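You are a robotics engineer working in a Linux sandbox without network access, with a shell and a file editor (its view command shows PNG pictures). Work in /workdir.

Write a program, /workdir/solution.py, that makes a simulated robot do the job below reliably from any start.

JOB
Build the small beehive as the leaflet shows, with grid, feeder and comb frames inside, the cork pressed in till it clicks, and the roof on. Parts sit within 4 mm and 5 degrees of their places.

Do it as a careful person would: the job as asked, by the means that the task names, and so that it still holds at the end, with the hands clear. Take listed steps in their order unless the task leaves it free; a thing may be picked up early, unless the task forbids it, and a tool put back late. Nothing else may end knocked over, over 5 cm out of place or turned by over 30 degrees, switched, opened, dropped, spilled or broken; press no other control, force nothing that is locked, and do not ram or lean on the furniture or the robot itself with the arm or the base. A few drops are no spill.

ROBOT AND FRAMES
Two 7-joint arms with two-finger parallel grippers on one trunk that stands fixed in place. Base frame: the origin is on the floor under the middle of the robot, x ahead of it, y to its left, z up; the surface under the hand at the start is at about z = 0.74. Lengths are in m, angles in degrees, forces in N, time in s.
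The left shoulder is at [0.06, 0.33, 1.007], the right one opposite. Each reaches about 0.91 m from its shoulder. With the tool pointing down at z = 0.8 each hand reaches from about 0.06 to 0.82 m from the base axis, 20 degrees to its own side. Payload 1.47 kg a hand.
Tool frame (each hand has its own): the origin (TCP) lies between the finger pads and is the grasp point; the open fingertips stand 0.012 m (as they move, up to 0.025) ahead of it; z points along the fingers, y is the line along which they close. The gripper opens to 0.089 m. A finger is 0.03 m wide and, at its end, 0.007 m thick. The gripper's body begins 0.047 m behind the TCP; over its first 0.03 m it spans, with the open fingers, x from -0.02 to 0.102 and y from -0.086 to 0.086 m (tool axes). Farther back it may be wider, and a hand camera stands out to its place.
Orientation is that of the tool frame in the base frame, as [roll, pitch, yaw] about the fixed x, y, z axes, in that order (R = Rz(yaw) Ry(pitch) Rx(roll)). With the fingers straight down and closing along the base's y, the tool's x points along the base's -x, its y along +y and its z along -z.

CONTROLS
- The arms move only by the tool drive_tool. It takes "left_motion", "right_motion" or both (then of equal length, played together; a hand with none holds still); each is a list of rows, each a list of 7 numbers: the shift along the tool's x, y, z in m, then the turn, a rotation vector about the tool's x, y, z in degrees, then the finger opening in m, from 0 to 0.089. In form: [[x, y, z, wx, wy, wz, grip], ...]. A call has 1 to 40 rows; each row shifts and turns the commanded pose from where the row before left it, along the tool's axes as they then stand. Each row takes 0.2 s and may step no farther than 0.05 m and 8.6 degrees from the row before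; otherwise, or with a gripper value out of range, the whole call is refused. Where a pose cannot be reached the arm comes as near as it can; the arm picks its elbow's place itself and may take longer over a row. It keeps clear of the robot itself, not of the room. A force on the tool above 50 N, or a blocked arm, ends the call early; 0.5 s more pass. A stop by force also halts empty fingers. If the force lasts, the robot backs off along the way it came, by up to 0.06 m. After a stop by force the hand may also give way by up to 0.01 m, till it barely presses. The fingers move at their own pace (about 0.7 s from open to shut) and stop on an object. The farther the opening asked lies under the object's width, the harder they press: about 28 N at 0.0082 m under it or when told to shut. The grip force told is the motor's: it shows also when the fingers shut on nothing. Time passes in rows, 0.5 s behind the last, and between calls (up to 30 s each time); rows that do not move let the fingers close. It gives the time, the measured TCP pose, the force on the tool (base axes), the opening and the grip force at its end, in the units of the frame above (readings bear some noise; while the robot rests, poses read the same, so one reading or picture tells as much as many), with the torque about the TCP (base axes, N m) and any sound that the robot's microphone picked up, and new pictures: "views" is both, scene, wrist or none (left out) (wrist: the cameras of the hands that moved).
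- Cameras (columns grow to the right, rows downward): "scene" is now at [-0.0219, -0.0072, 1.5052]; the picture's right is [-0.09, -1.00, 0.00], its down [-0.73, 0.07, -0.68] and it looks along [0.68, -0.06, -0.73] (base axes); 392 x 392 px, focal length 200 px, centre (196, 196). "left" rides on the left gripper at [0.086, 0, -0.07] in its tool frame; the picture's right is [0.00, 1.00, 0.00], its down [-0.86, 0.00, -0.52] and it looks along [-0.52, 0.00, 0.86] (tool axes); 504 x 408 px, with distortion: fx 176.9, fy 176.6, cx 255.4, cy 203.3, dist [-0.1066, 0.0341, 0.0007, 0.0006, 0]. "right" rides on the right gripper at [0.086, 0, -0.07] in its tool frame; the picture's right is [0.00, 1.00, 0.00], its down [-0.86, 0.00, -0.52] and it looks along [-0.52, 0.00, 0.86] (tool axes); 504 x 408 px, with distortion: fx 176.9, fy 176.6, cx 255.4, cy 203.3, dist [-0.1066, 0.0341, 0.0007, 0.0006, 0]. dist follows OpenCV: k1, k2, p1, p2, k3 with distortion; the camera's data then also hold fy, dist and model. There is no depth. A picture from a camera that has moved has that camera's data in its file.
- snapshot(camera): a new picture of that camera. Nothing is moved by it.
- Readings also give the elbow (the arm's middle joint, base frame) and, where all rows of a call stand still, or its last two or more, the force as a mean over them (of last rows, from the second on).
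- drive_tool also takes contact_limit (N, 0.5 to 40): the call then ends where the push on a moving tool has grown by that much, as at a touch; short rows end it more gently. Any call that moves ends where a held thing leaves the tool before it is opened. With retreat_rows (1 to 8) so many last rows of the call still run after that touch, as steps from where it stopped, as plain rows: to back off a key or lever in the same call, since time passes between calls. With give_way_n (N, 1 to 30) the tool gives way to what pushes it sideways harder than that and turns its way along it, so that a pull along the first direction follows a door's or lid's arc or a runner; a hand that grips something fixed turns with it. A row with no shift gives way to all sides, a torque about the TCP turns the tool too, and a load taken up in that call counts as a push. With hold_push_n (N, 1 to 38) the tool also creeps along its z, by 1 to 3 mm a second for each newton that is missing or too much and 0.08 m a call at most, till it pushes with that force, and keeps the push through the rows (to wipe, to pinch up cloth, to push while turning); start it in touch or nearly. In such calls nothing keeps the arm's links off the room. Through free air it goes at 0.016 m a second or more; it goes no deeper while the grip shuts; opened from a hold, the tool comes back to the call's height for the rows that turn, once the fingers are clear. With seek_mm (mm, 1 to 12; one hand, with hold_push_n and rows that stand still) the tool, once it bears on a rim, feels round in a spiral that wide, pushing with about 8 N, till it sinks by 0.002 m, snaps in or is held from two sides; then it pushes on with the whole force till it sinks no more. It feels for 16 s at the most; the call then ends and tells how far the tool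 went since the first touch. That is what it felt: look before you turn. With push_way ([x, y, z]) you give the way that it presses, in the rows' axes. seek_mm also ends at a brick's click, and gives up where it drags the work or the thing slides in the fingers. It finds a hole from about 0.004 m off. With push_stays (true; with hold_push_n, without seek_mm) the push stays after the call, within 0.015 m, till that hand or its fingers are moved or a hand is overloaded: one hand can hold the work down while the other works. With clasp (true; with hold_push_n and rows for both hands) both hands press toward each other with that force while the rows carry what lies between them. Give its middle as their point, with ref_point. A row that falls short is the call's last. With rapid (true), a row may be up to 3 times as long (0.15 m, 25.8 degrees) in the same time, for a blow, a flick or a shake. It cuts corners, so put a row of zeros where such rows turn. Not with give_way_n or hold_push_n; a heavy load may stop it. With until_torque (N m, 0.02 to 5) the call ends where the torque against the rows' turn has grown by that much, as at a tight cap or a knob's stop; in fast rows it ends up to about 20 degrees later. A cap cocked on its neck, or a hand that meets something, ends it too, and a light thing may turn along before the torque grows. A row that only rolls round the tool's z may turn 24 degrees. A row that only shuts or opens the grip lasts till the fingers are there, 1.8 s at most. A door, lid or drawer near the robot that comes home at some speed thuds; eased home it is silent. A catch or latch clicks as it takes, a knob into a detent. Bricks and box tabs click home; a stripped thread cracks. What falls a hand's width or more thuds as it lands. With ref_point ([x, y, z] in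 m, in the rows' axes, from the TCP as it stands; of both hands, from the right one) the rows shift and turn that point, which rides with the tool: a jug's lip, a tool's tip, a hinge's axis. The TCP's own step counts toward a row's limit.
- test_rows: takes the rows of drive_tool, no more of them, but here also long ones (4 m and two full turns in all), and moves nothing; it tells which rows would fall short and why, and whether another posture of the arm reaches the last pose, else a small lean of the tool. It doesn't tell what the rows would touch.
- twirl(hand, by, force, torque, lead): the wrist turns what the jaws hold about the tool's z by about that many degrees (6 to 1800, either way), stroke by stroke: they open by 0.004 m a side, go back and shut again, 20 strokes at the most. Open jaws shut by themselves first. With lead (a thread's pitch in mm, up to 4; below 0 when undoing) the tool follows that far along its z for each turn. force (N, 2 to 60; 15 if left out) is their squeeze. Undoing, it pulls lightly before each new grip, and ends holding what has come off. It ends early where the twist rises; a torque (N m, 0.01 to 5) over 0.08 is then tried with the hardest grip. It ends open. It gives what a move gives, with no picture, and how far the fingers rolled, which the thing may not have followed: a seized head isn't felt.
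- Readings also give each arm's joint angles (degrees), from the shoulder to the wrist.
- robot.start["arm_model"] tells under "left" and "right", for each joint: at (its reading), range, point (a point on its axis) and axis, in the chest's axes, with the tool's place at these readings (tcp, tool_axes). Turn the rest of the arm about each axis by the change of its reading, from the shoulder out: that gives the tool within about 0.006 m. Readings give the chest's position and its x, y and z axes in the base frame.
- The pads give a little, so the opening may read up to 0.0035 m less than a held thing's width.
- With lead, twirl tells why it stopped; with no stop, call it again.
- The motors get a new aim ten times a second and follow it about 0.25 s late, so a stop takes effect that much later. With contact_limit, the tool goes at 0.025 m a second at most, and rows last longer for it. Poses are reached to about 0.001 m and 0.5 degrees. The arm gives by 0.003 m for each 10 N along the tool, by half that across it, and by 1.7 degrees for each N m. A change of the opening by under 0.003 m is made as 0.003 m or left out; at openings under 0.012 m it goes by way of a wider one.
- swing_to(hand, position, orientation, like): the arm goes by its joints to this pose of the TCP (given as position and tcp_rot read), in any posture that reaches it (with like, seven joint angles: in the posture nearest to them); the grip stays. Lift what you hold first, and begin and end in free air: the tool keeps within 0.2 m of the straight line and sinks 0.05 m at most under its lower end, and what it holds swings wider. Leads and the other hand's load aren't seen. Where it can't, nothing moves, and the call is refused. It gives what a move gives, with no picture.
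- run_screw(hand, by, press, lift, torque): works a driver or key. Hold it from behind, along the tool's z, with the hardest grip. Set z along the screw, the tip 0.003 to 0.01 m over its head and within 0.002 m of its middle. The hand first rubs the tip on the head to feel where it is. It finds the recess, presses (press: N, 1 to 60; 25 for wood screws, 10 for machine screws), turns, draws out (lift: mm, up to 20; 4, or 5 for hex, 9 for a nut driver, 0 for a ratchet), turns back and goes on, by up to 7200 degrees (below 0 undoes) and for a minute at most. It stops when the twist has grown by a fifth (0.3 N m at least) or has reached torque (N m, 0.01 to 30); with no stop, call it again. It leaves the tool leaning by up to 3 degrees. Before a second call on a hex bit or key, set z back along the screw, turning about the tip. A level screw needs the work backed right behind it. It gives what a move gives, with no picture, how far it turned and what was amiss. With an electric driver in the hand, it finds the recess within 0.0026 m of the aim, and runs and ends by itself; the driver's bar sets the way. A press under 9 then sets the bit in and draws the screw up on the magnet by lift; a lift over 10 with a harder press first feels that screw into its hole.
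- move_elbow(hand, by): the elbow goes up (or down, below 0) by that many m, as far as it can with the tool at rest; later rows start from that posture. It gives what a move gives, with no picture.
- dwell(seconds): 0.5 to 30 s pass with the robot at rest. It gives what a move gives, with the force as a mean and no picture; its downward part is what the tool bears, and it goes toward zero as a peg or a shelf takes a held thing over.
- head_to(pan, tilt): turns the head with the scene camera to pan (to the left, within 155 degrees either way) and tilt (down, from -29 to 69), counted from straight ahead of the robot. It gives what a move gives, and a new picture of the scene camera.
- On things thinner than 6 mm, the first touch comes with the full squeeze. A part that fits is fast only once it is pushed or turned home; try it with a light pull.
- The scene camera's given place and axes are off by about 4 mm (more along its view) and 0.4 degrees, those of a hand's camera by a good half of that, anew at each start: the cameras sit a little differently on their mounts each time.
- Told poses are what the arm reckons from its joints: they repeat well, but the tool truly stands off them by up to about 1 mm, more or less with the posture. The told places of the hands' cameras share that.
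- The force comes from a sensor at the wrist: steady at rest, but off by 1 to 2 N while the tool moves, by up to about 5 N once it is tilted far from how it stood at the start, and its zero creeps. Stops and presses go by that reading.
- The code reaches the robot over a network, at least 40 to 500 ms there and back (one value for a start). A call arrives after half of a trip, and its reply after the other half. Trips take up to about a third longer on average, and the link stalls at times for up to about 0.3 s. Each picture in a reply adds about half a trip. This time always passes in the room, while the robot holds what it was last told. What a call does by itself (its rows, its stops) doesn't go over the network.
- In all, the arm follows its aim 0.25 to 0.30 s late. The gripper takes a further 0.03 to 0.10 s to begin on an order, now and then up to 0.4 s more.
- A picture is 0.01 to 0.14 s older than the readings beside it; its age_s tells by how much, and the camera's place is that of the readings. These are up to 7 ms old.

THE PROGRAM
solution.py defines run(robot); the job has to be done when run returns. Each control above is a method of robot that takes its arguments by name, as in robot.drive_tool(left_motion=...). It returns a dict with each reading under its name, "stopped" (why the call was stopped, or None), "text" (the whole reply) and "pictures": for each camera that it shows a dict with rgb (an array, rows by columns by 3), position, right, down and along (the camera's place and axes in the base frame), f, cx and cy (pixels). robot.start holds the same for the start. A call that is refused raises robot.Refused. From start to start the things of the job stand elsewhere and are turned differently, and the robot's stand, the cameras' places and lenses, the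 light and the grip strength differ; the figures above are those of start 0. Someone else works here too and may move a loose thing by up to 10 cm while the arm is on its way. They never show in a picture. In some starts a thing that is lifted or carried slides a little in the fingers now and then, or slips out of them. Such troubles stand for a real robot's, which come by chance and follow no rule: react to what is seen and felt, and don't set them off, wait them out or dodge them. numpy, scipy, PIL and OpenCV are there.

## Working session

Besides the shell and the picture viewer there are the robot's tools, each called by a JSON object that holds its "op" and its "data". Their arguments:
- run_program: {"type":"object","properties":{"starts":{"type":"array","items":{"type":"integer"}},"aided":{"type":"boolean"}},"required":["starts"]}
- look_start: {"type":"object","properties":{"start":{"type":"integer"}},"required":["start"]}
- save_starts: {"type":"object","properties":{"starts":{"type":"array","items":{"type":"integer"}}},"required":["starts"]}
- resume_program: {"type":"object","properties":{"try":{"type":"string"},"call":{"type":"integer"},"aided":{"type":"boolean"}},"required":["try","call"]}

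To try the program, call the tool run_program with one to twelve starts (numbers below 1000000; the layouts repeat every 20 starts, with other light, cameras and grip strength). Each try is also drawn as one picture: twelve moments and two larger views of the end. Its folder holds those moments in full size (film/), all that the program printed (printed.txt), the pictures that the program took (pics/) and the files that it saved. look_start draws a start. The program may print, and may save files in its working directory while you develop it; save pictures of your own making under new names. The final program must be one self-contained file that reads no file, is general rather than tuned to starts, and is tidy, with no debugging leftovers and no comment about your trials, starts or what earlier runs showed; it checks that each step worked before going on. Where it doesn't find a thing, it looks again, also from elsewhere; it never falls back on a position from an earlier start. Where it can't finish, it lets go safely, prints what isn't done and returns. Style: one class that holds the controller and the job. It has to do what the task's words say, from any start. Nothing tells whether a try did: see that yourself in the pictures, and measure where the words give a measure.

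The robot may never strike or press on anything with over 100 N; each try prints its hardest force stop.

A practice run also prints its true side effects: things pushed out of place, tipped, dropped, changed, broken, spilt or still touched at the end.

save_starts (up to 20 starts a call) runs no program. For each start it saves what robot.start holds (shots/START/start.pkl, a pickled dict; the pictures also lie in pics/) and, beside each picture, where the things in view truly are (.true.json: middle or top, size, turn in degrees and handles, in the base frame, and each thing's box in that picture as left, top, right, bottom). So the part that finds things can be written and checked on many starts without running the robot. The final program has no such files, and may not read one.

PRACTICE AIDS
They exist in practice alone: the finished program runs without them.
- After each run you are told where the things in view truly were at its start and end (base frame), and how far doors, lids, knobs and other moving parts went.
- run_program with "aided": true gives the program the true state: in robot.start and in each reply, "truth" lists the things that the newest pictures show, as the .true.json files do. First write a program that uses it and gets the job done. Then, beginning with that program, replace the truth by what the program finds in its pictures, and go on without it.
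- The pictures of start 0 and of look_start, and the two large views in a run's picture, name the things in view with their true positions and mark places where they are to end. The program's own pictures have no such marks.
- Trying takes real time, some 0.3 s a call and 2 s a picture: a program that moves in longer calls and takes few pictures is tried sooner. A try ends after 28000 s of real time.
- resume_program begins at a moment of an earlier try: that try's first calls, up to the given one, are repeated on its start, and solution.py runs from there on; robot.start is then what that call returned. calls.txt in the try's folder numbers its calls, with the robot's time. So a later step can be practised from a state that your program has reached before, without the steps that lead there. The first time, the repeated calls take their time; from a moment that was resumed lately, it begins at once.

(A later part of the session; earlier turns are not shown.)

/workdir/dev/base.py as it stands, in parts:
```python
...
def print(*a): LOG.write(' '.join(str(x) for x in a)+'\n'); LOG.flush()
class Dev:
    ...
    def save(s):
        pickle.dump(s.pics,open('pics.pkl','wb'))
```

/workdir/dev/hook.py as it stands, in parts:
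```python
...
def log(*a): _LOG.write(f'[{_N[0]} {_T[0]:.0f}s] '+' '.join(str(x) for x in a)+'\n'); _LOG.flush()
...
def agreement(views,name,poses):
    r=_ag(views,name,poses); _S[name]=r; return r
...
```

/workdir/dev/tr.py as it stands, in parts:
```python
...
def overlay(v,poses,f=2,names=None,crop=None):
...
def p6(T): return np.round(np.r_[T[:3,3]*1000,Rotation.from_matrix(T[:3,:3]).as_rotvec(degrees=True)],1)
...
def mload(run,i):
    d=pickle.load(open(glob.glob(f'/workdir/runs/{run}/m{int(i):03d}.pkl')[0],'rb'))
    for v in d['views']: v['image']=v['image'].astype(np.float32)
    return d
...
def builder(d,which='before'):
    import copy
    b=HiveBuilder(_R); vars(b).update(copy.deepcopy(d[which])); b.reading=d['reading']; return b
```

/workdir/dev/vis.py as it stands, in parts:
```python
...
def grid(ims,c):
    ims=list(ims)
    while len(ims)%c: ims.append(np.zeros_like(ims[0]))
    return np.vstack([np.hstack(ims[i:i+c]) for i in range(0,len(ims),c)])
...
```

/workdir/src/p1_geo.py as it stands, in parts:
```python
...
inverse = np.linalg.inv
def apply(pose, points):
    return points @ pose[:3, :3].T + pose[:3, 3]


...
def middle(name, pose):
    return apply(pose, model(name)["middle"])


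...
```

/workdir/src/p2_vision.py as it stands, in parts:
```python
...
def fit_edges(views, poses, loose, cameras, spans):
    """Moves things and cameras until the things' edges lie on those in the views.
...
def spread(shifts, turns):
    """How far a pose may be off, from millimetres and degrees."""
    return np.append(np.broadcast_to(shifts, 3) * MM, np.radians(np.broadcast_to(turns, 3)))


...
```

{"op": "run_program", "data": {"starts": [8,2,1], "aided": true}}

```text
start 8: the program ran to its end; ended at 793 s after 388 calls; force stops 0; side effects: none; picture: runs/012_start8/film.png
truly, at the start (base frame, m): hive floor middle [0.642, -0.154, 0.807], turned 104.0 degrees; yellow hive wall middle [0.627, 0.14, 0.8], turned -86.0 degrees; blue hive wall middle [0.691, 0.144, 0.8], turned -86.0 degrees; white hive wall middle [0.55, 0.249, 0.8], turned -86.0 degrees; white hive wall middle [0.561, 0.101, 0.8], turned -86.0 degrees; red queen grid middle [0.485, 0.244, 0.799], turned -86.0 degrees; comb frame middle [0.495, 0.097, 0.796], turned -86.0 degrees; comb frame middle [0.419, 0.24, 0.796], turned -86.0 degrees; comb frame middle [0.429, 0.092, 0.796], turned -86.0 degrees; green entrance gate middle [0.653, 0.401, 0.745], turned -66.0 degrees; bee feeder middle [0.453, -0.052, 0.782], turned -120.0 degrees; inner cover middle [0.47, -0.436, 0.753], turned 93.0 degrees; hive roof middle [0.698, -0.433, 0.775], turned -172.0 degrees; cork middle [0.413, -0.169, 0.752], turned -138.0 degrees; panel board middle [0.556, 0.175, 0.771], turned -86.0 degrees
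truly, at the end (base frame, m): hive floor middle [0.658, -0.147, 0.807], turned 105.0 degrees; yellow hive wall middle [0.704, -0.136, 0.8], turned 106.0 degrees; blue hive wall middle [0.586, -0.169, 0.8], turned 105.0 degrees; white hive wall middle [0.671, -0.249, 0.8], turned -165.0 degrees; white hive wall middle [0.615, -0.053, 0.8], turned -164.0 degrees; red queen grid middle [0.634, -0.12, 0.8], turned 15.0 degrees; comb frame middle [0.495, 0.097, 0.796], turned -86.0 degrees; comb frame middle [0.419, 0.24, 0.796], turned -86.0 degrees; comb frame middle [0.429, 0.092, 0.796], turned -86.0 degrees; green entrance gate middle [0.653, 0.401, 0.745], turned -66.0 degrees; bee feeder middle [0.387, -0.135, 0.782], turned -85.0 degrees; inner cover middle [0.47, -0.436, 0.753], turned 93.0 degrees; hive roof middle [0.698, -0.433, 0.775], turned -172.0 degrees; cork middle [0.416, -0.181, 0.752], turned -166.0 degrees
Setback: the white wall 2 does not go in.
Setback: the feeder is not where it was.
Setback: the feeder or the hive is not where it should be.
Setback: row 1 steps farther than a row can; nothing moved.
Stopped: the left hand cannot rise. Not done: feeder, frame 1, frame 2, frame 3, gate, cover, cork, roof.

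start 2: the program ran to its end; ended at 421 s after 200 calls; force stops 0; side effects: none; picture: runs/012_start2/film.png
truly, at the start (base frame, m): hive floor middle [0.715, -0.077, 0.807], turned -94.0 degrees; yellow hive wall middle [0.725, 0.187, 0.8], turned -94.0 degrees; blue hive wall middle [0.788, 0.183, 0.8], turned -94.0 degrees; white hive wall middle [0.664, 0.306, 0.8], turned -94.0 degrees; white hive wall middle [0.654, 0.158, 0.8], turned -94.0 degrees; red queen grid middle [0.598, 0.311, 0.799], turned -94.0 degrees; comb frame middle [0.588, 0.163, 0.796], turned -94.0 degrees; comb frame middle [0.532, 0.315, 0.796], turned -94.0 degrees; comb frame middle [0.522, 0.168, 0.796], turned -94.0 degrees; green entrance gate middle [0.47, 0.222, 0.745], turned -4.0 degrees; bee feeder middle [0.528, -0.117, 0.782], turned 140.0 degrees; inner cover middle [0.508, -0.421, 0.753], turned -91.0 degrees; hive roof middle [0.701, -0.409, 0.775], turned -102.0 degrees; cork middle [0.469, -0.261, 0.752], turned 20.0 degrees
truly, at the end (base frame, m): hive floor middle [0.676, -0.079, 0.807], turned -94.0 degrees; yellow hive wall middle [0.628, -0.077, 0.8], turned -94.0 degrees; blue hive wall middle [0.788, 0.183, 0.8], turned -94.0 degrees; white hive wall middle [0.664, 0.306, 0.8], turned -94.0 degrees; white hive wall middle [0.654, 0.158, 0.8], turned -94.0 degrees; red queen grid middle [0.598, 0.311, 0.799], turned -94.0 degrees; comb frame middle [0.588, 0.163, 0.796], turned -94.0 degrees; comb frame middle [0.532, 0.315, 0.796], turned -94.0 degrees; comb frame middle [0.522, 0.168, 0.796], turned -94.0 degrees; green entrance gate middle [0.47, 0.222, 0.745], turned -4.0 degrees; bee feeder middle [0.528, -0.117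, 0.782], turned 140.0 degrees; inner cover middle [0.508, -0.421, 0.753], turned -91.0 degrees; hive roof middle [0.701, -0.409, 0.775], turned -102.0 degrees; cork middle [0.469, -0.261, 0.752], turned 20.0 degrees
Setback: there is no way to fetch the blue wall.
Setback: there is no way to fetch the blue wall.
Setback: there is no way to fetch the blue wall.
Setback: there is no way to fetch the blue wall.
Setback: there is no way to fetch the blue wall.
Stopped: the blue wall could not be built in. Not done: blue wall, white wall 1, white wall 2, grid, feeder, frame 1, frame 2, frame 3, gate, cover, cork, roof.

start 1: the program ran to its end; ended at 760 s after 444 calls; force stops 0; side effects: hive feeder is still touched; picture: runs/012_start1/film.png
truly, at the start (base frame, m): hive floor middle [0.528, -0.107, 0.807], turned -106.0 degrees; yellow hive wall middle [0.568, 0.174, 0.8], turned -91.0 degrees; blue hive wall middle [0.631, 0.172, 0.8], turned -91.0 degrees; white hive wall middle [0.501, 0.289, 0.8], turned -91.0 degrees; white hive wall middle [0.498, 0.141, 0.8], turned -91.0 degrees; red queen grid middle [0.436, 0.291, 0.799], turned -91.0 degrees; comb frame middle [0.432, 0.143, 0.796], turned -91.0 degrees; comb frame middle [0.37, 0.292, 0.796], turned -91.0 degrees; comb frame middle [0.366, 0.144, 0.796], turned -91.0 degrees; green entrance gate middle [0.425, 0.415, 0.754], turned -149.0 degrees; bee feeder middle [0.336, -0.045, 0.782], turned 177.0 degrees; inner cover middle [0.416, -0.376, 0.753], turned -89.0 degrees; hive roof middle [0.649, -0.445, 0.775], turned -179.0 degrees; cork middle [0.308, -0.226, 0.752], turned -160.0 degrees; panel board middle [0.5, 0.215, 0.771], turned -91.0 degrees
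truly, at the end (base frame, m): hive floor middle [0.528, -0.116, 0.807], turned -100.0 degrees; yellow hive wall middle [0.481, -0.106, 0.8], turned -100.0 degrees; blue hive wall middle [0.601, -0.128, 0.8], turned -101.0 degrees; white hive wall middle [0.561, -0.019, 0.8], turned 170.0 degrees; white hive wall middle [0.524, -0.219, 0.8], turned -10.0 degrees; red queen grid middle [0.537, -0.151, 0.799], turned -10.0 degrees; comb frame middle [0.432, 0.143, 0.796], turned -91.0 degrees; comb frame middle [0.37, 0.292, 0.796], turned -91.0 degrees; comb frame middle [0.366, 0.145, 0.796], turned -91.0 degrees; green entrance gate middle [0.425, 0.415, 0.754], turned -149.0 degrees; bee feeder middle [0.294, -0.52, 1.026], turned -4.0 degrees; inner cover middle [0.416, -0.376, 0.753], turned -89.0 degrees; hive roof middle [0.649, -0.445, 0.775], turned -179.0 degrees; cork middle [0.308, -0.226, 0.752], turned -160.0 degrees
Setback: the feeder or the hive is not where it should be.
Setback: the feeder or the hive is not where it should be.
Setback: the feeder or the hive is not where it should be.
Setback: the feeder or the hive is not where it should be.
Stopped: the left hand cannot rise. Not done: feeder, frame 1, frame 2, frame 3, gate, cover, cork, roof.
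```

```bash
cd /workdir; cat > dev/sm.sh <<'E'
#!/bin/bash
# short summary of run logs
for d in "$@"; do echo "== $d"; grep -E 'SETBACK|REFUSED|END|too_far|Trace|Error|  ! |INPLACE.*False' $d/log.txt | grep -v '\. !' | cut -c1-230; grep ' lower ' $d/log.txt | awk '{print $4($5=="wall"?$6:$5)}' | sed 's/from//' | uniq -c | awk '{printf "%s:%s ",$2,$1}'; echo; done
E
chmod +x dev/sm.sh; dev/sm.sh runs/012*
```

```text
== runs/012_start1
[25 50s]  too_far () 0.0 0.8 0.0 0.0 0.0 0.3 0.3 0.5 0.5 6.0 0.2 0.7 0.0 |
[337 541s] SETBACK the feeder or the hive is not where it should be
[370 608s] SETBACK the feeder or the hive is not where it should be
[409 681s] SETBACK the feeder or the hive is not where it should be
[436 741s] SETBACK the feeder or the hive is not where it should be
[437 744s]   ! left hand out of reach, approached as far as the arm can: row 8 (row 8: the arm would meet the other arm; short by 0.011 m and 0.0 degrees) []
[437 744s] SETBACK the left hand cannot rise
[439 747s] REFUSED swing_to it found no way there; nothing moved
[442 753s] REFUSED swing_to it found no way there; nothing moved
[444 760s] END ['yellow wall', 'blue wall', 'white wall 1', 'white wall 2', 'grid'] cpu 65
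yellow:10 blue:9 white1:6 white2:1 grid:2 feeder:8 
== runs/012_start2
[26 54s]  too_far ('hive',) 1.1 inf 2.3 0.7 6.5 0.8 0.7 1.0 1.3 5.3 1.1 0.7 1.8 | 0.4 inf 2.5 0.3 2.0 0.3 0.6 0.6 0.9 5.3 0.1 0.6 0.2 | 1.1 inf 0.5 0.7 6.5 0.8 0.6 1.0 1.3 inf 1.1 0.7 1.8 | 0.4 9.2 0.5 0.3 2.0 0.3 0.4 0.6 0.9 inf 
[87 216s] SETBACK there is no way to fetch the blue wall
[112 262s] SETBACK there is no way to fetch the blue wall
[134 302s] SETBACK there is no way to fetch the blue wall
[156 341s] SETBACK there is no way to fetch the blue wall
[178 380s] SETBACK there is no way to fetch the blue wall
[200 421s] SETBACK the blue wall could not be built in
[200 421s] END ['yellow wall'] cpu 90
yellow:1 
== runs/012_start8
[24 53s]  too_far () 0.7 0.4 0.0 2.2 0.1 0.3 0.3 0.5 0.5 inf 0.0 0.6 0.0 | 0.7 0.1 0.0 1.9 0.1 inf 0.3 0.5 0.5 4.9 0.0 0.5 0.0 | 0.1 0.4 0.0 0.4 0.1 0.3 0.3 0.5 0.5 inf 0.0 0.6 0.0 | 0.1 0.1 0.0 0.4 0.1 inf 0.3 0.5 0.5 4.9 0.0 0.5
[206 401s] SETBACK the white wall 2 does not go in
[294 580s] SETBACK the feeder is not where it was
[319 635s] INPLACE feeder False (-18.1 163.5 -15.0 0.0 0.0 -47.7) truth [-18.2 162.8 -15. ] yaw 43 tilt 0
[345 689s] SETBACK the feeder or the hive is not where it should be
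[370 756s]   ! right hand out of reach, approached as far as the arm can: row 10 (row 10: the arm would meet the other arm; short by 0.005 m and 0.0 degrees) []
[374 760s]   ! right hand out of reach, approached as far as the arm can: row 1 (row 1: the arm would meet the other arm; short by 0.004 m and 3.0 degrees) []
[375 761s]   ! right hand out of reach, approached as far as the arm can: row 1 (row 1: the arm would meet the other arm; short by 0.004 m and 4.0 degrees) []
[376 761s] REFUSED drive_tool row 1 steps farther than a row can; nothing moved
[377 763s]   ! left hand out of reach, approached as far as the arm can: row 3 (row 3: the arm would meet the other arm; short by 0.003 m and 0.0 degrees) []
[377 763s] SETBACK the left hand cannot rise
[388 793s] END ['yellow wall', 'blue wall', 'white wall 1', 'white wall 2', 'grid'] cpu 76
yellow:1 blue:1 white1:4 white2:11 grid:4 feeder:3 
```

```bash
cd /workdir; grep -v '   \.' runs/012_start1/log.txt | sed -n 1,50p | cut -c1-175
```

```text
[25 50s]  find m1 hive True (528.0 -105.3 807.5 -0.0 -0.0 -105.7) 0.79
[25 50s]  mounts (2.2 -1.5 -3.2 -0.2 -0.2 0.2) (1.4 1.4 2.5 0.2 0.0 0.4) (-0.1 -2.5 0.1 0.5 -0.0 -0.1)
[25 50s]  find m1 panels True (535.7 212.3 821.0 -0.0 -0.0 -91.6) 0.76
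[25 50s]  find m1 leaflet True (789.2 -97.6 873.7 -23.8 22.9 -85.6) 0.67
[25 50s]  find m1 roof True (647.6 -445.1 774.8 -0.0 -0.0 -179.1) 0.78
[25 50s]  find m1 cover True (414.9 -376.1 753.0 0.0 0.0 -88.8) 0.87
[25 50s]  find m1 feeder True (335.0 -45.1 782.0 0.0 0.0 -3.8) 0.85
[25 50s]  find m1 cork True (306.7 -226.5 752.0 0.0 0.0 -28.7) 0.89
[25 50s]  find m1 gate True (426.2 415.2 754.4 -77.6 87.4 115.9) 0.86
[25 50s]  mounts (2.0 -0.5 -3.5 -0.1 -0.2 0.2) (1.6 2.5 1.8 0.3 0.0 0.5) (-0.1 -2.7 -2.0 0.4 0.0 -0.2)
[25 50s]  too_far () 0.0 0.8 0.0 0.0 0.0 0.3 0.3 0.5 0.5 6.0 0.2 0.7 0.0 |
[25 50s] STEP yellow wall cpu 27
[25 50s]  plan yellow wall 0.0 left w8 lean0 (-0.0 0.0 78.8 0.0 180.0 0.0)
[28 82s]  m2 l | yellow wall 0.93 (-1.3 0.9 -0.0 0.0 0.0 0.0)
[31 86s]  m3 l | yellow wall 0.91 (-0.0 0.4 -0.0 0.0 0.0 -0.0)
[33 90s]  took yellow wall w 0.008 force 27.7
[41 105s]  m4 lr | yellow wall 0.84 (-1.8 1.0 0.5 0.6 0.7 -0.0) | hive 0.96 (-1.2 1.4 0.0 0.0 0.0 -0.1)
[44 111s]  lower yellow wall from (-0.6 0.1 124.0 -0.1 0.4 0.3) to (-0.8 0.6 118.6 -0.0 -0.1 -0.2) F [0.0, 2.2, 0.9]
[46 111s]  m5 lr | yellow wall 0.83 (-2.0 0.6 0.5 0.4 0.7 -0.0) | hive 0.96 (-0.1 -0.0 0.0 0.0 0.0 -0.0)
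[46 111s]  seated yellow wall False (-0.6 0.9 118.4 0.3 -0.1 -0.2) truth [  1.4  -0.5 117. ] yaw 0 tilt 1
[50 117s]  lower yellow wall from (-0.1 -0.8 124.0 -0.4 0.3 -0.2) to (-0.7 0.5 117.4 0.2 -0.0 -0.2) F [-0.3, 0.3, -1.2]
[52 117s]  m6 lr | yellow wall 0.83 (-1.9 0.8 0.5 0.5 0.7 0.0) | hive 0.96 (0.5 -0.4 0.0 0.0 0.0 0.1)
[52 117s]  seated yellow wall False (-1.2 1.5 117.4 0.4 -0.1 -0.3) truth [  1.1   0.5 116. ] yaw 0 tilt 1
[56 122s]  lower yellow wall from (0.0 -0.5 121.7 -0.2 0.2 0.2) to (0.2 -0.3 120.5 -0.1 0.0 -0.3) F [-0.1, 0.7, -1.0]
[58 122s]  m7 lr | yellow wall 0.82 (-1.6 0.3 0.4 0.2 0.6 0.0) | hive 0.97 (0.1 -0.3 0.0 0.0 0.0 -0.0)
[58 122s]  seated yellow wall False (0.3 0.8 120.3 0.0 0.1 -0.3) truth [  2.3  -0.2 119. ] yaw 0 tilt 1
[62 128s]  lower yellow wall from (-0.4 0.1 123.4 0.0 0.2 -0.3) to (-0.3 0.7 118.1 0.2 0.2 0.3) F [1.3, 0.2, -0.8]
[64 128s]  m8 lr | yellow wall 0.79 (-1.7 0.3 0.8 0.2 0.4 0.0) | hive 0.97 (0.2 -0.9 0.0 0.0 0.0 0.3)
[64 128s]  seated yellow wall False (0.2 1.0 120.3 0.4 -1.0 0.1) truth [  1.1  -0.5 118. ] yaw 0 tilt 1
[68 133s]  lower yellow wall from (0.0 0.1 123.8 -0.1 0.0 -0.0) to (-0.5 0.5 122.6 0.5 0.0 0.2) F [0.5, 0.4, -0.6]
[70 133s]  m9 lr | yellow wall 0.77 (-1.8 0.2 1.0 0.1 0.5 -0.0) | hive 0.97 (-0.1 0.1 0.0 0.0 0.0 0.0)
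[70 133s]  seated yellow wall False (0.2 0.6 122.3 0.5 0.2 0.1) truth [  2.3  -1.2 119. ] yaw 0 tilt 1
[74 139s]  lower yellow wall from (0.3 -0.1 123.8 0.1 -0.4 -0.0) to (0.3 0.2 114.3 -0.3 0.1 0.2) F [-0.3, 0.3, -1.2]
[76 139s]  m10 lr | yellow wall 0.87 (-1.6 0.4 -0.7 0.3 -0.1 0.0) | hive 0.97 (-0.4 -1.7 0.0 0.0 0.0 0.1)
[76 139s]  seated yellow wall False (-1.3 1.5 112.2 -0.4 0.8 0.0) truth [  1.4   1.7 111. ] yaw 0 tilt 1
[80 144s]  lower yellow wall from (1.1 0.6 119.4 0.0 -0.6 0.0) to (1.3 -0.5 119.1 -0.1 -0.3 -0.2) F [-0.4, -0.2, 0.2]
[82 144s]  m11 lr | yellow wall 0.82 (-1.7 0.4 0.6 0.2 0.6 -0.0) | hive 0.97 (0.5 -0.4 0.0 0.0 0.0 0.2)
[82 144s]  seated yellow wall False (2.1 1.2 119.5 -0.2 -0.5 -0.2) truth [  4.7   0.6 119. ] yaw 0 tilt 1
[86 150s]  lower yellow wall from (-0.3 0.7 123.7 0.2 0.1 -0.2) to (0.3 -0.6 121.5 -0.3 0.2 0.3) F [0.1, 0.1, 0.3]
[88 150s]  m12 lr | yellow wall 0.76 (-2.1 0.3 0.8 0.2 0.6 -0.0) | hive 0.97 (-0.2 -0.0 0.0 0.0 0.0 -0.0)
[88 150s]  seated yellow wall False (-0.0 -1.7 123.0 -0.1 -0.7 0.3) truth [  2.3  -2.2 120. ] yaw 0 tilt 1
[92 158s]  lower yellow wall from (-0.5 0.1 124.7 0.3 -0.1 0.3) to (-0.4 -0.6 69.0 -0.3 0.3 -0.2) F [-1.1, 0.7, -1.4]
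[94 158s]  m13 lr | yellow wall 0.84 (-3.1 0.5 1.6 0.2 1.0 -0.0) | hive 0.96 (-0.0 -0.4 0.0 0.0 0.0 -0.3)
[94 158s]  seated yellow wall False (-1.8 0.7 67.4 -0.6 1.1 0.0) truth [ 1.8  0.7 66. ] yaw 0 tilt 1
[98 166s]  lower yellow wall from (1.3 -0.4 73.5 0.2 -0.1 -0.2) to (-0.5 -0.4 1.3 0.1 0.4 -0.2) F [-0.2, -0.4, -0.2]
[100 166s]  m14 lr | yellow wall 0.74 (2.7 -0.5 -0.6 -0.3 -0.1 -0.0) | hive 0.70 (3.0 -2.5 0.0 0.0 0.0 -0.2)
[100 166s]  seated yellow wall True (1.0 -0.9 1.2 -0.9 0.1 0.0) truth [0.1 0.2 0. ] yaw 0 tilt 1
[104 170s]  m15 lr | yellow wall 0.87 (-2.3 -0.7 0.2 -0.0 0.0 0.0) | hive 0.97 (0.2 -0.2 0.0 0.0 0.0 0.0)
[106 177s] INPLACE yellow wall True (-2.5 -0.5 0.2 -0.0 0.0 0.0) truth [ 0.3 -0.8  0. ] yaw 0 tilt 0
[106 177s] STEP blue wall cpu 36
```

```bash
cd /workdir/dev; export OMP_NUM_THREADS=1 OPENBLAS_NUM_THREADS=1; cat > big.py <<'E'
"""big.py run i [view] : full overlays"""
from tr import *
d=mload(sys.argv[1],sys.argv[2]); P=d['after']['poses']
V=d['views'] if len(sys.argv)<4 else [d['views'][int(a)] for a in sys.argv[3:]]
f=3 if len(V)==1 else 2
vis.save('a',vis.grid([cv2.resize(overlay(v,P,3,[n for n in d['names'] if n in P]),(504*f,408*f),interpolation=cv2.INTER_AREA) for v in V],min(2,len(V))))
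E
python3 big.py 012_start1 5
```

```text
(no output)
```

View /workdir/view/a.png

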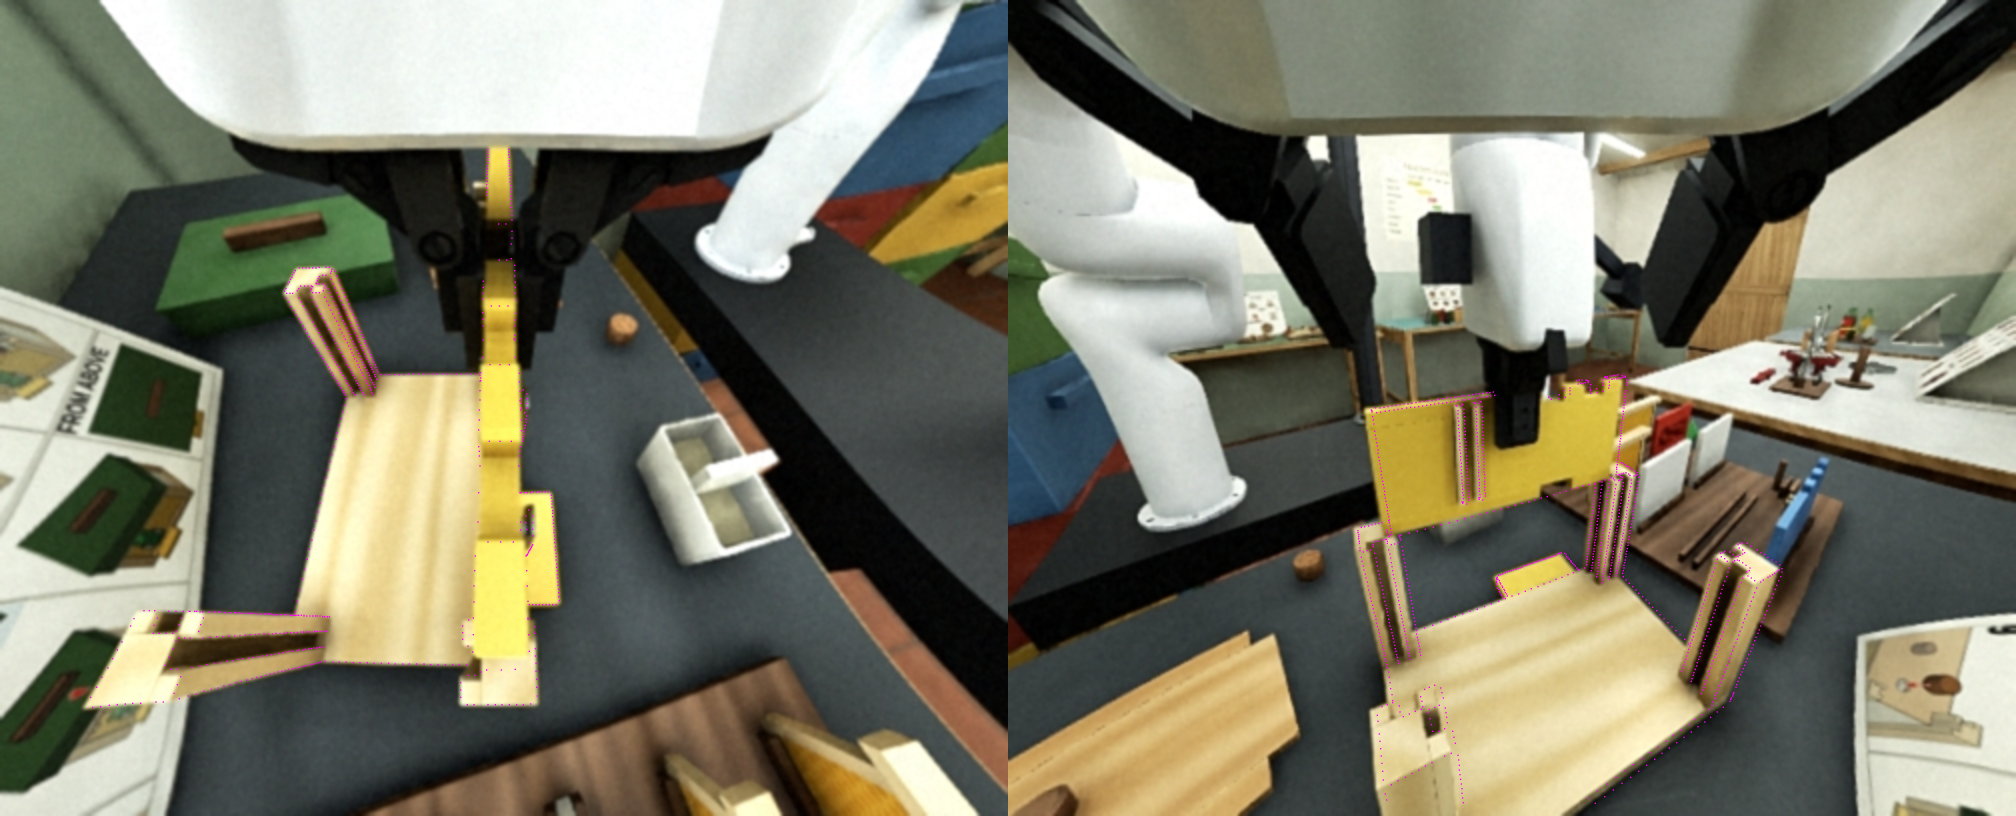

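```bash
cd /workdir/dev; export OMP_NUM_THREADS=1 OPENBLAS_NUM_THREADS=1; cat > zm.py <<'E'
"""zm.py run:i:view:name[:f] ... : zoomed overlays"""
from tr import *
ims=[]
for a in sys.argv[1:]:
    r,i,k,n,*f=a.split(':'); d=mload(r,i); P=d['after']['poses']
    ims.append(overlay(d['views'][int(k)],P,int(f[0]) if f else 6,n.split(','),(900,640)))
vis.save('a',vis.grid(ims,min(2,len(ims))))
E
grep -E 'm[0-9]+ .. \| blue wall' ../runs/012_start1/log.txt | head -3 | cut -c1-150; grep 'seated blue' ../runs/012_start1/log.txt | head -3 | cut -c1-150; python3 zm.py "012_start1:5:1:yellow wall" "012_start1:19:1:blue wall"
```

```text
[124 211s]  m18 lr | blue wall 0.86 (-0.2 0.8 0.6 0.5 0.1 -0.0) | hive 0.92 (0.5 -2.1 0.0 0.0 0.0 0.0)
[129 216s]  m19 lr | blue wall 0.85 (0.3 0.3 2.0 0.2 -0.3 -0.0) | hive 0.91 (-0.3 0.1 0.0 0.0 0.0 -0.0)
[135 221s]  m20 lr | blue wall 0.86 (0.5 0.4 1.4 0.2 -0.0 -0.0) | hive 0.92 (0.0 0.2 0.0 0.0 0.0 -0.0)
[129 216s]  seated blue wall False (-0.4 0.3 119.2 -0.0 0.3 -0.0) truth [  1.1  -1.4 119. ] yaw 0 tilt 1
[135 221s]  seated blue wall False (0.2 0.5 119.1 0.2 -0.2 0.0) truth [  1.1  -1.4 119. ] yaw 1 tilt 1
[141 227s]  seated blue wall False (0.2 0.6 119.3 0.2 -0.0 0.0) truth [  1.   -1.4 119. ] yaw 1 tilt 1
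```

View /workdir/view/a.png

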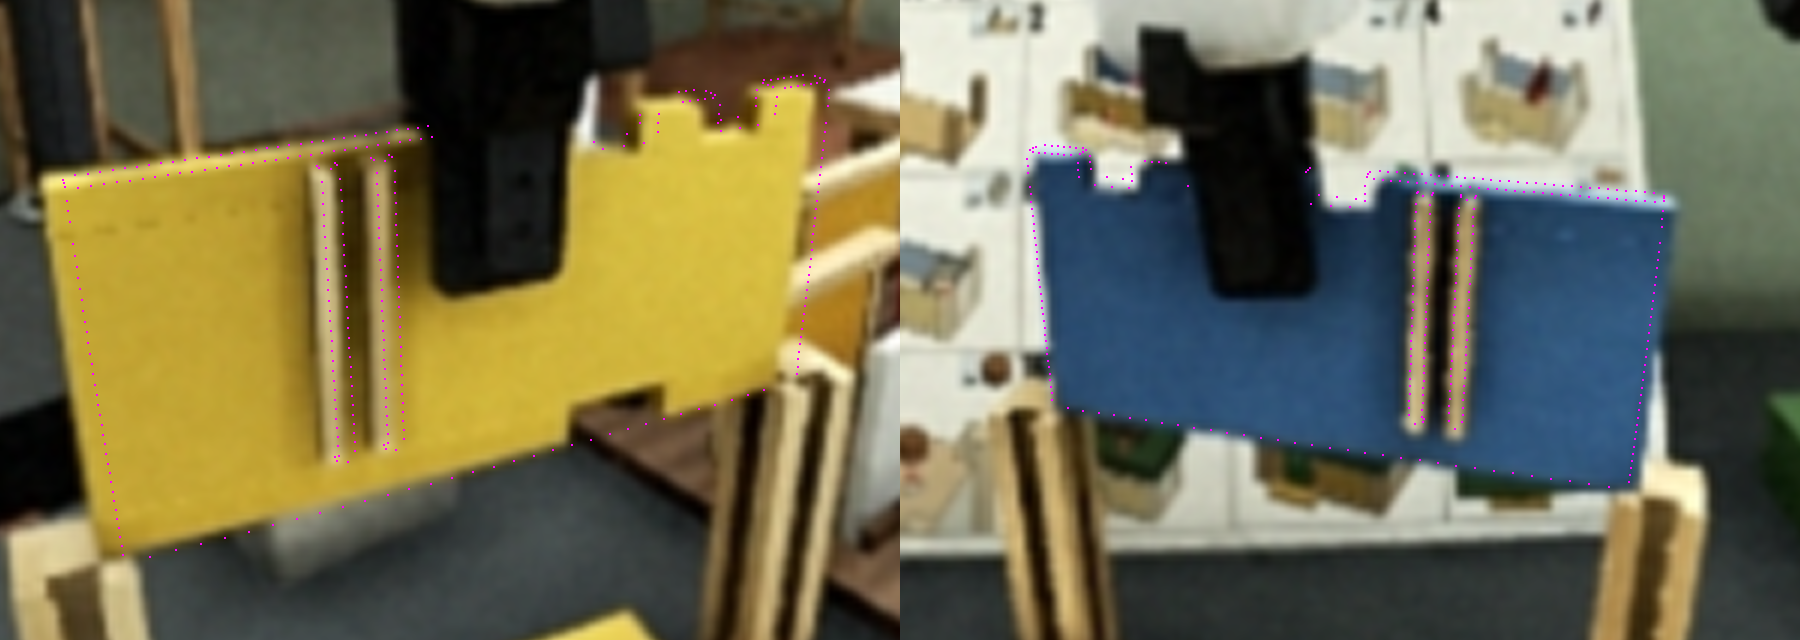

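```bash
cd /workdir; ls runs/012_start1/pics | head -6; ls runs/012_start1/pics | wc -l; grep -v '   \.' runs/012_start1/log.txt | grep -A22 'STEP feeder' | cut -c1-170; echo; grep -E 'plan white|lower white|seated white' runs/012_start8/log.txt | cut -c1-150 | head -24
```

```text
000_left.json
000_left.png
000_right.json
000_right.png
000_scene.json
000_scene.png
286
[307 485s] STEP feeder cpu 50
[307 485s]  plan feeder 0.3 right w8 lean0 (0.9 -0.0 76.7 -179.6 0.0 11.8)
[313 500s]  m53 r | feeder 0.81 (-2.3 -1.4 0.0 0.0 0.0 0.0)
[316 504s]  m54 r | feeder 0.84 (-0.9 0.3 0.0 0.0 0.0 0.1)
[318 508s]  took feeder w 0.008 force 27.9
[326 525s]  m55 rl | feeder 0.76 (2.0 -0.0 3.6 -0.0 -1.3 0.0) | hive 0.87 (1.7 -0.8 0.0 0.0 0.0 -0.2)
[329 535s]  lower feeder from (-0.2 0.2 94.7 0.2 -0.0 0.3) to (-1.0 0.1 1.3 0.2 -0.0 -0.2) F [-0.4, 0.8, -1.1]
[331 535s]  m56 rl | feeder 0.44 (0.4 0.6 2.0 0.2 -0.2 -0.2) | hive 0.87 (0.1 0.7 0.0 0.0 0.0 0.0)
[331 535s]  seated feeder False (-5.0 1.7 -2.2 0.2 5.0 -0.3) truth [ 1.2 -0.4  0. ] yaw 0 tilt 0
[335 541s]  lower feeder from (0.1 -0.2 4.4 0.2 -0.1 0.1) to (-0.4 0.2 -0.8 0.2 0.0 -0.3) F [0.0, 0.5, -1.5]
[337 541s]  m57 rl | feeder 0.08 (0.0 0.0 0.0 0.0 -0.0 -0.0) | hive 0.86 (-0.7 -0.1 0.0 0.0 0.0 0.0)
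[337 541s] SETBACK the feeder or the hive is not where it should be
[353 576s]  m58 sllll | hive 0.87 (-0.2 -0.8 0.0 0.0 0.0 0.2)
[353 576s]  find m59 hive True (527.5 -116.7 807.5 -0.0 -0.0 -100.8) 0.86
[353 576s]  m60 sllll | rack 0.81 (0.2 0.4 0.0 0.0 0.0 -0.1)
[353 576s]  find m60 rack True (501.1 215.1 771.5 -0.0 -0.0 -91.7) 0.81
[353 576s]  m61 sllll | leaflet 0.91 (-6.8 4.5 -1.5 -0.3 -0.6 -0.4)
[353 576s]  find m61 leaflet True (792.7 -89.1 869.7 -24.6 22.6 -85.8) 0.84
[353 576s]  m62 sllll | frame 1 0.85 (-0.5 0.5 -0.0 0.0 0.0 -0.0)
[353 576s]  find m62 frame 1 True (433.2 143.1 796.0 -0.0 -0.0 -91.6) 0.85
[353 576s]  m63 sllll | frame 2 0.88 (-0.5 0.8 -0.0 0.0 0.0 -0.1)
[353 576s]  find m63 frame 2 True (367.2 145.1 796.0 -0.0 -0.0 -91.8) 0.87
[353 576s]  m64 sllll | frame 3 0.87 (-0.3 0.7 -0.0 0.0 0.0 0.0)

[80 207s]  plan white wall 1 0.0 right w8 lean0 (-0.0 0.0 78.8 0.0 180.0 0.0)
[80 207s]  plan white wall 2 0.1 left w8 lean0 (-0.0 0.0 78.8 0.0 180.0 0.0)
[102 262s]  lower white wall 1 from (-0.0 -0.4 123.7 0.3 -0.1 0.1) to (-0.6 0.0 0.9 -0.2 0.1 0.1) F [0.5, 0.4, 0.5]
[104 262s]  seated white wall 1 False (6.9 1.0 -5.5 -0.2 -1.1 0.4) truth [-0.6 -0.2  0. ] yaw 0 tilt 0
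[108 268s]  lower white wall 1 from (-0.7 -0.1 0.3 0.1 0.2 -0.0) to (-0.8 -0.6 -3.3 -0.0 0.1 0.1) F [0.2, 0.4, 2.2]
[110 268s]  seated white wall 1 False (3.3 -0.3 -2.1 -0.1 0.1 -1.7) truth [-2.1 -1.   2. ] yaw 0 tilt 1
[114 275s]  lower white wall 1 from (-0.8 -0.0 3.4 -0.1 0.1 0.2) to (0.1 -0.3 -3.6 -0.1 0.1 0.4) F [0.3, -0.3, 2.0]
[116 275s]  seated white wall 1 False (2.8 1.0 -4.7 -0.1 0.5 -0.1) truth [ 2.2 -0.   1. ] yaw 0 tilt 1
[120 282s]  lower white wall 1 from (-1.2 -0.3 1.6 -0.1 0.3 -0.1) to (0.5 -0.8 -4.0 0.0 -0.2 0.1) F [0.8, 0.0, 0.2]
[122 282s]  seated white wall 1 True (1.7 1.2 -5.0 -0.0 0.2 -0.4) truth [2.4 0.5 1. ] yaw 1 tilt 0
[128 296s]  plan white wall 2 2.2 right w8 lean0 (-15.4 0.0 78.3 -0.0 -157.5 -0.0)
[149 339s]  lower white wall 2 from (-0.8 -0.6 123.7 -0.0 -0.1 0.2) to (0.7 0.2 120.5 -0.0 -0.2 -0.3) F [-1.0, -0.1, 1.1]
[151 339s]  seated white wall 2 False (1.0 0.0 120.8 0.1 -0.5 -0.4) truth [  8.2  -0.6 120. ] yaw 0 tilt 0
[155 345s]  lower white wall 2 from (-0.6 0.5 124.7 0.1 -0.3 0.1) to (0.1 -0.5 121.2 -0.2 0.0 -0.1) F [-1.0, 0.0, 0.6]
[157 345s]  seated white wall 2 False (0.4 -0.3 120.9 -0.1 -0.2 0.0) truth [  8.2  -0.5 120. ] yaw 0 tilt 0
[161 352s]  lower white wall 2 from (0.8 -0.8 124.4 -0.2 -0.2 0.1) to (-0.5 0.1 121.0 -0.1 -0.3 0.1) F [-0.8, -0.4, 0.7]
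[163 352s]  seated white wall 2 False (-0.7 1.5 120.7 0.2 -0.1 0.1) truth [  6.5   1.  120. ] yaw 0 tilt 0
[167 358s]  lower white wall 2 from (0.4 1.0 124.2 0.1 0.0 0.0) to (-0.4 -0.3 120.4 0.2 -0.1 0.1) F [-1.3, -0.4, 1.0]
[169 358s]  seated white wall 2 False (-0.3 -1.3 120.8 0.1 -0.0 0.0) truth [  7.   -1.2 120. ] yaw 0 tilt 0
[173 365s]  lower white wall 2 from (-0.1 0.5 124.3 -0.0 0.1 -0.1) to (-0.1 -0.5 120.9 0.1 -0.0 0.0) F [-1.0, -0.1, 0.8]
[175 365s]  seated white wall 2 False (1.3 -0.9 120.8 0.2 -0.3 0.1) truth [  7.9  -1.5 120. ] yaw 0 tilt 0
[179 372s]  lower white wall 2 from (-0.0 0.2 124.0 0.2 0.3 0.0) to (0.2 0.3 120.7 0.2 -0.3 0.1) F [-1.1, -0.3, 0.4]
[181 372s]  seated white wall 2 False (-1.1 0.6 120.7 0.2 -0.2 0.0) truth [  6.4  -0.1 120. ] yaw 0 tilt 0
[185 378s]  lower white wall 2 from (-0.4 0.3 125.0 0.2 -0.0 0.0) to (0.4 0.3 120.8 0.2 -0.2 0.0) F [-0.9, 0.0, 0.0]
```

```bash
cd /workdir/dev; export OMP_NUM_THREADS=1 OPENBLAS_NUM_THREADS=1; grep -E 'm[0-9]+ .* \| white wall 2' ../runs/012_start8/log.txt | head -5 | cut -c1-170; i=$(grep -E 'm[0-9]+ .. \| white wall 2' ../runs/012_start8/log.txt | sed -n 2p | sed -E 's/.* m([0-9]+) .*/\1/'); python3 big.py 012_start8 $i
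```

```text
[133 306s]  m20 r | white wall 2 1.00 (1.4 -0.7 0.0 0.0 0.0 -0.3)
[136 310s]  m21 r | white wall 2 1.00 (-0.0 -0.1 0.0 0.0 0.0 0.4)
[146 333s]  m22 rl | white wall 2 0.95 (2.1 -0.4 1.0 -0.2 -0.4 -0.1) | hive 0.51 (1.1 -1.0 0.0 0.0 0.0 0.3)
[151 339s]  m23 rl | white wall 2 0.89 (3.0 0.7 -0.2 0.3 -0.0 0.3) | hive 0.50 (-0.6 0.0 0.0 0.0 0.0 0.1)
[157 345s]  m24 rl | white wall 2 0.91 (2.2 0.1 1.1 0.1 -0.5 -0.0) | hive 0.50 (-0.1 0.1 0.0 0.0 0.0 -0.0)
```

View /workdir/view/a.png

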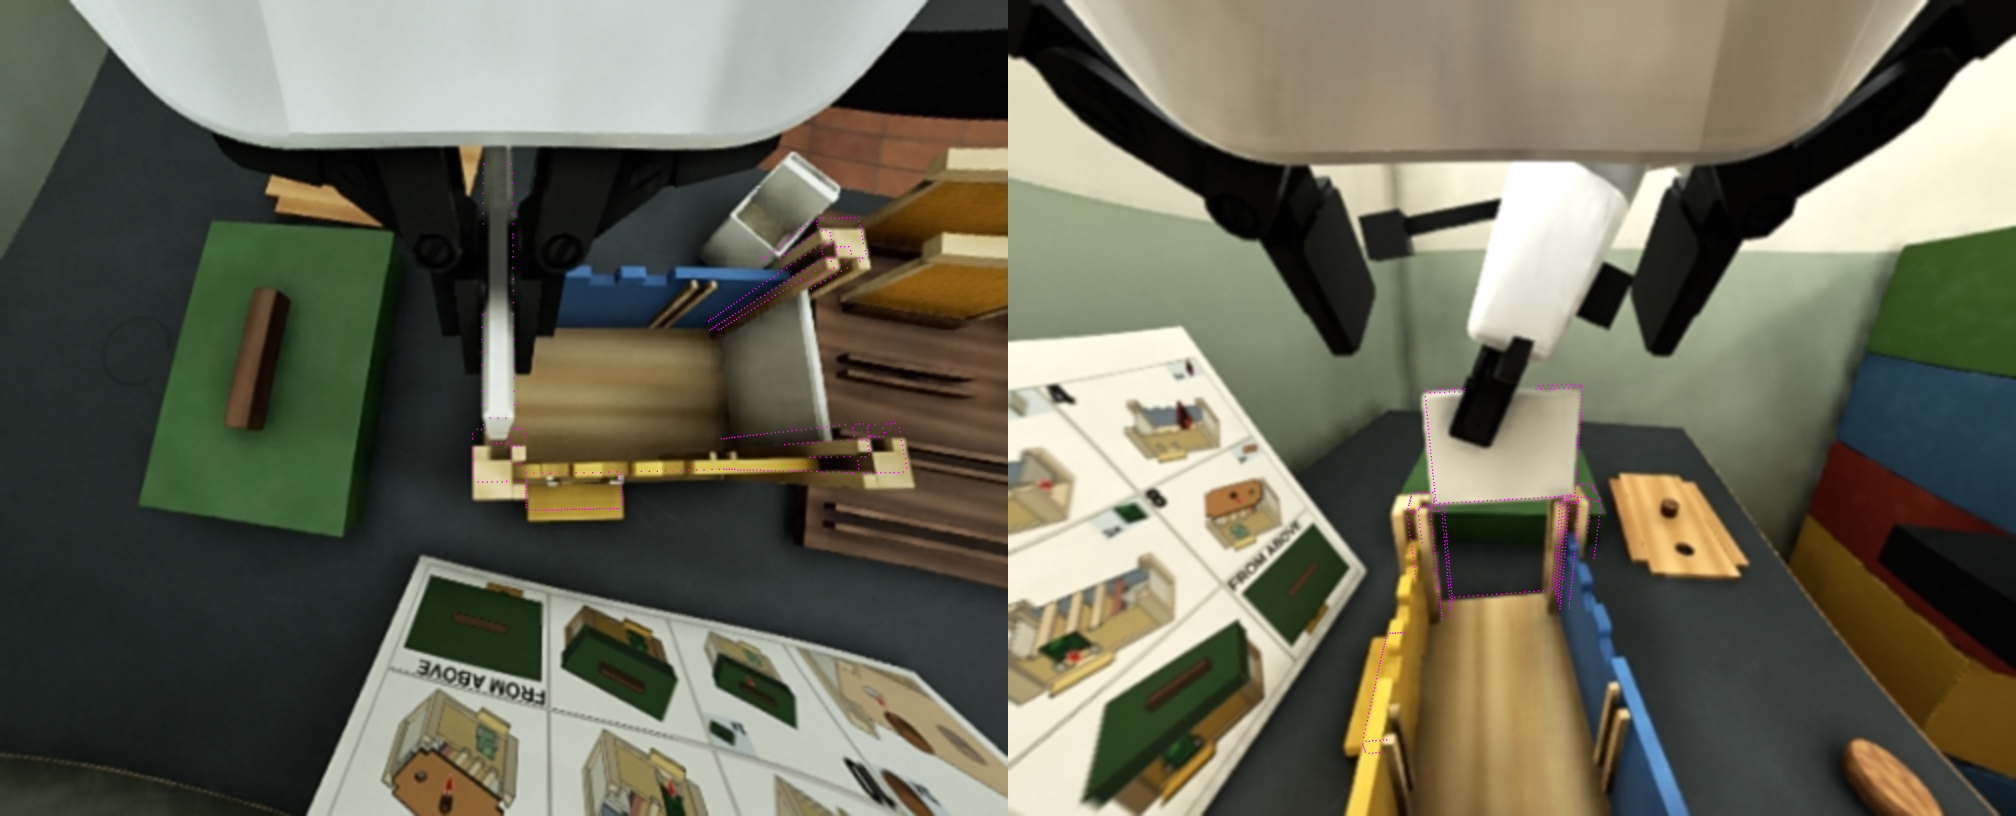

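```bash
cd /workdir/dev; export OMP_NUM_THREADS=1 OPENBLAS_NUM_THREADS=1; cat > t8.py <<'E'
from tr import *
import re
for run in sys.argv[1:]:
    L=open(f'../runs/{run}/log.txt').read(); last=None
    print(run,re.findall('mounts.*',L)[-1])
    for i,c,n in re.findall(r' m(\d+) (lr|rl) \| ([a-z ]+\d?) [01]\.\d\d \([^)]*\) \| hive [^|]*\n',L):
        if n==last: continue
        last=n; d=mload(run,i); b=builder(d,'after'); out=[]
        for v in d['views']:
            P,s=fit_edges([v],b.poses,[(['hive',*b.built],b.poses['hive'],spread(0,0))],{v['camera']:spread(3,0.5)},(4,3,3,2,2,2))
            S=s[v['camera']]; w={**v,'pose':v['pose']@S}
            D=w['pose']@inverse(v['pose']); m=middle('hive',b.poses['hive'])
            out.append(f"{v['camera'][0]} {p6(S)} at hive {((apply(D,m)-m)*1000).round(1)} {agreement([w],'hive',P) or 0:.2f}")
        print(i,n[:7],*out)
E
python3 t8.py 012_start1 012_start8
```

```text
012_start1 mounts (2.0 -0.5 -3.5 -0.1 -0.2 0.2) (1.6 2.5 1.8 0.3 0.0 0.5) (-0.1 -2.7 -2.0 0.4 0.0 -0.2)
4 yellow  l [-0.2 -0.5  0.7 -0.1  0.1  0. ] at hive [-0.  -0.2 -0.7] 0.95 r [-1.4 -0.2  0.3 -0.1 -0.3 -0.3] at hive [1.9 2.9 0.1] 0.96
18 blue wa l [ 0.3 -1.2  0.5 -0.2  0.  -0. ] at hive [-0.3  0.1 -0.8] 0.96 r [ 1.   0.7  1.3 -0.  -0.2  0. ] at hive [1.5 0.2 0.2] 0.91
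31 white w r [-0.1 -0.9  0.5 -0.2  0.1  0. ] at hive [ 0.4  0.2 -0.5] 0.96 l [-1.9 -1.   0.5 -0.3 -0.  -0.1] at hive [-2.6 -0.8 -0.4] 0.92
41 white w l [ 0.8 -0.5  0.2 -0.1 -0.1 -0. ] at hive [-0.4 -0.3 -0.4] 0.90 r [-1.6 -0.4  0.6 -0.2 -0.2 -0.1] at hive [ 3.   0.9 -0.1] 0.88
46 grid l [-1.1 -1.   0.6 -0.2  0.2  0. ] at hive [ 0.1 -0.2 -0.6] 0.93 r [-1.2  0.3  2.3 -0.1 -0.2 -0.3] at hive [3.4 2.2 0.1] 0.82
55 feeder r [ 0.6  0.2  0.7  0.1 -0.3  0. ] at hive [-0.1 -0.  -0.4] 0.85 l [-0.7  0.9  1.4 -0.3 -0.1  0.1] at hive [ 0.1 -3.4  0.5] 0.88
012_start8 mounts (-0.0 2.8 -2.3 0.0 0.0 0.1) (1.8 1.9 -0.5 0.2 -0.2 0.2) (-3.4 0.7 -6.6 -0.1 -0.1 0.1)
4 yellow  r [-0.5 -0.3  0.9 -0.   0.1 -0. ] at hive [ 0.1  0.1 -0.8] 0.95 l [ 1.  -0.6  3.  -0.3 -0.  -0.1] at hive [-2.9 -2.   0.2] 0.84
9 blue wa l [-0.7 -0.4  0.3 -0.   0.2  0. ] at hive [-0.  -0.  -0.6] 0.95 r [ 0.4  0.9  2.2  0.1 -0.1 -0.1] at hive [ 2.  -0.3 -0.6] 0.95
14 white w r [ 0.1 -0.6  0.5 -0.1 -0.  -0. ] at hive [-0.1  0.1 -0.7] 0.94 l [-1.1  0.7  3.4  0.  -0.2 -0.2] at hive [-2.3 -3.9 -0.7] 0.88
22 white w r [-1.3 -3.   0.6 -0.7  0.2  0.1] at hive [-0.4  0.5 -0.7] 0.53 l [-1.7 -0.9 -0.  -0.4 -0.1 -0.3] at hive [-2.7 -1.6 -0. ] 0.48
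51 grid r [ 0.6 -0.4  0.6  0.  -0.2 -0.1] at hive [-0.   0.2 -0.9] 0.87 l [-1.   1.1  3.5  0.  -0.1 -0.3] at hive [-1.1 -3.8 -0.4] 0.89
78 feeder r [ 1.3 -0.2  1.3  0.  -0.3 -0.2] at hive [-0.2  0.6 -1.1] 0.54 l [-1.8  1.7  3.2  0.  -0.2 -0.1] at hive [-2.7 -4.2 -0.5] 0.94
```

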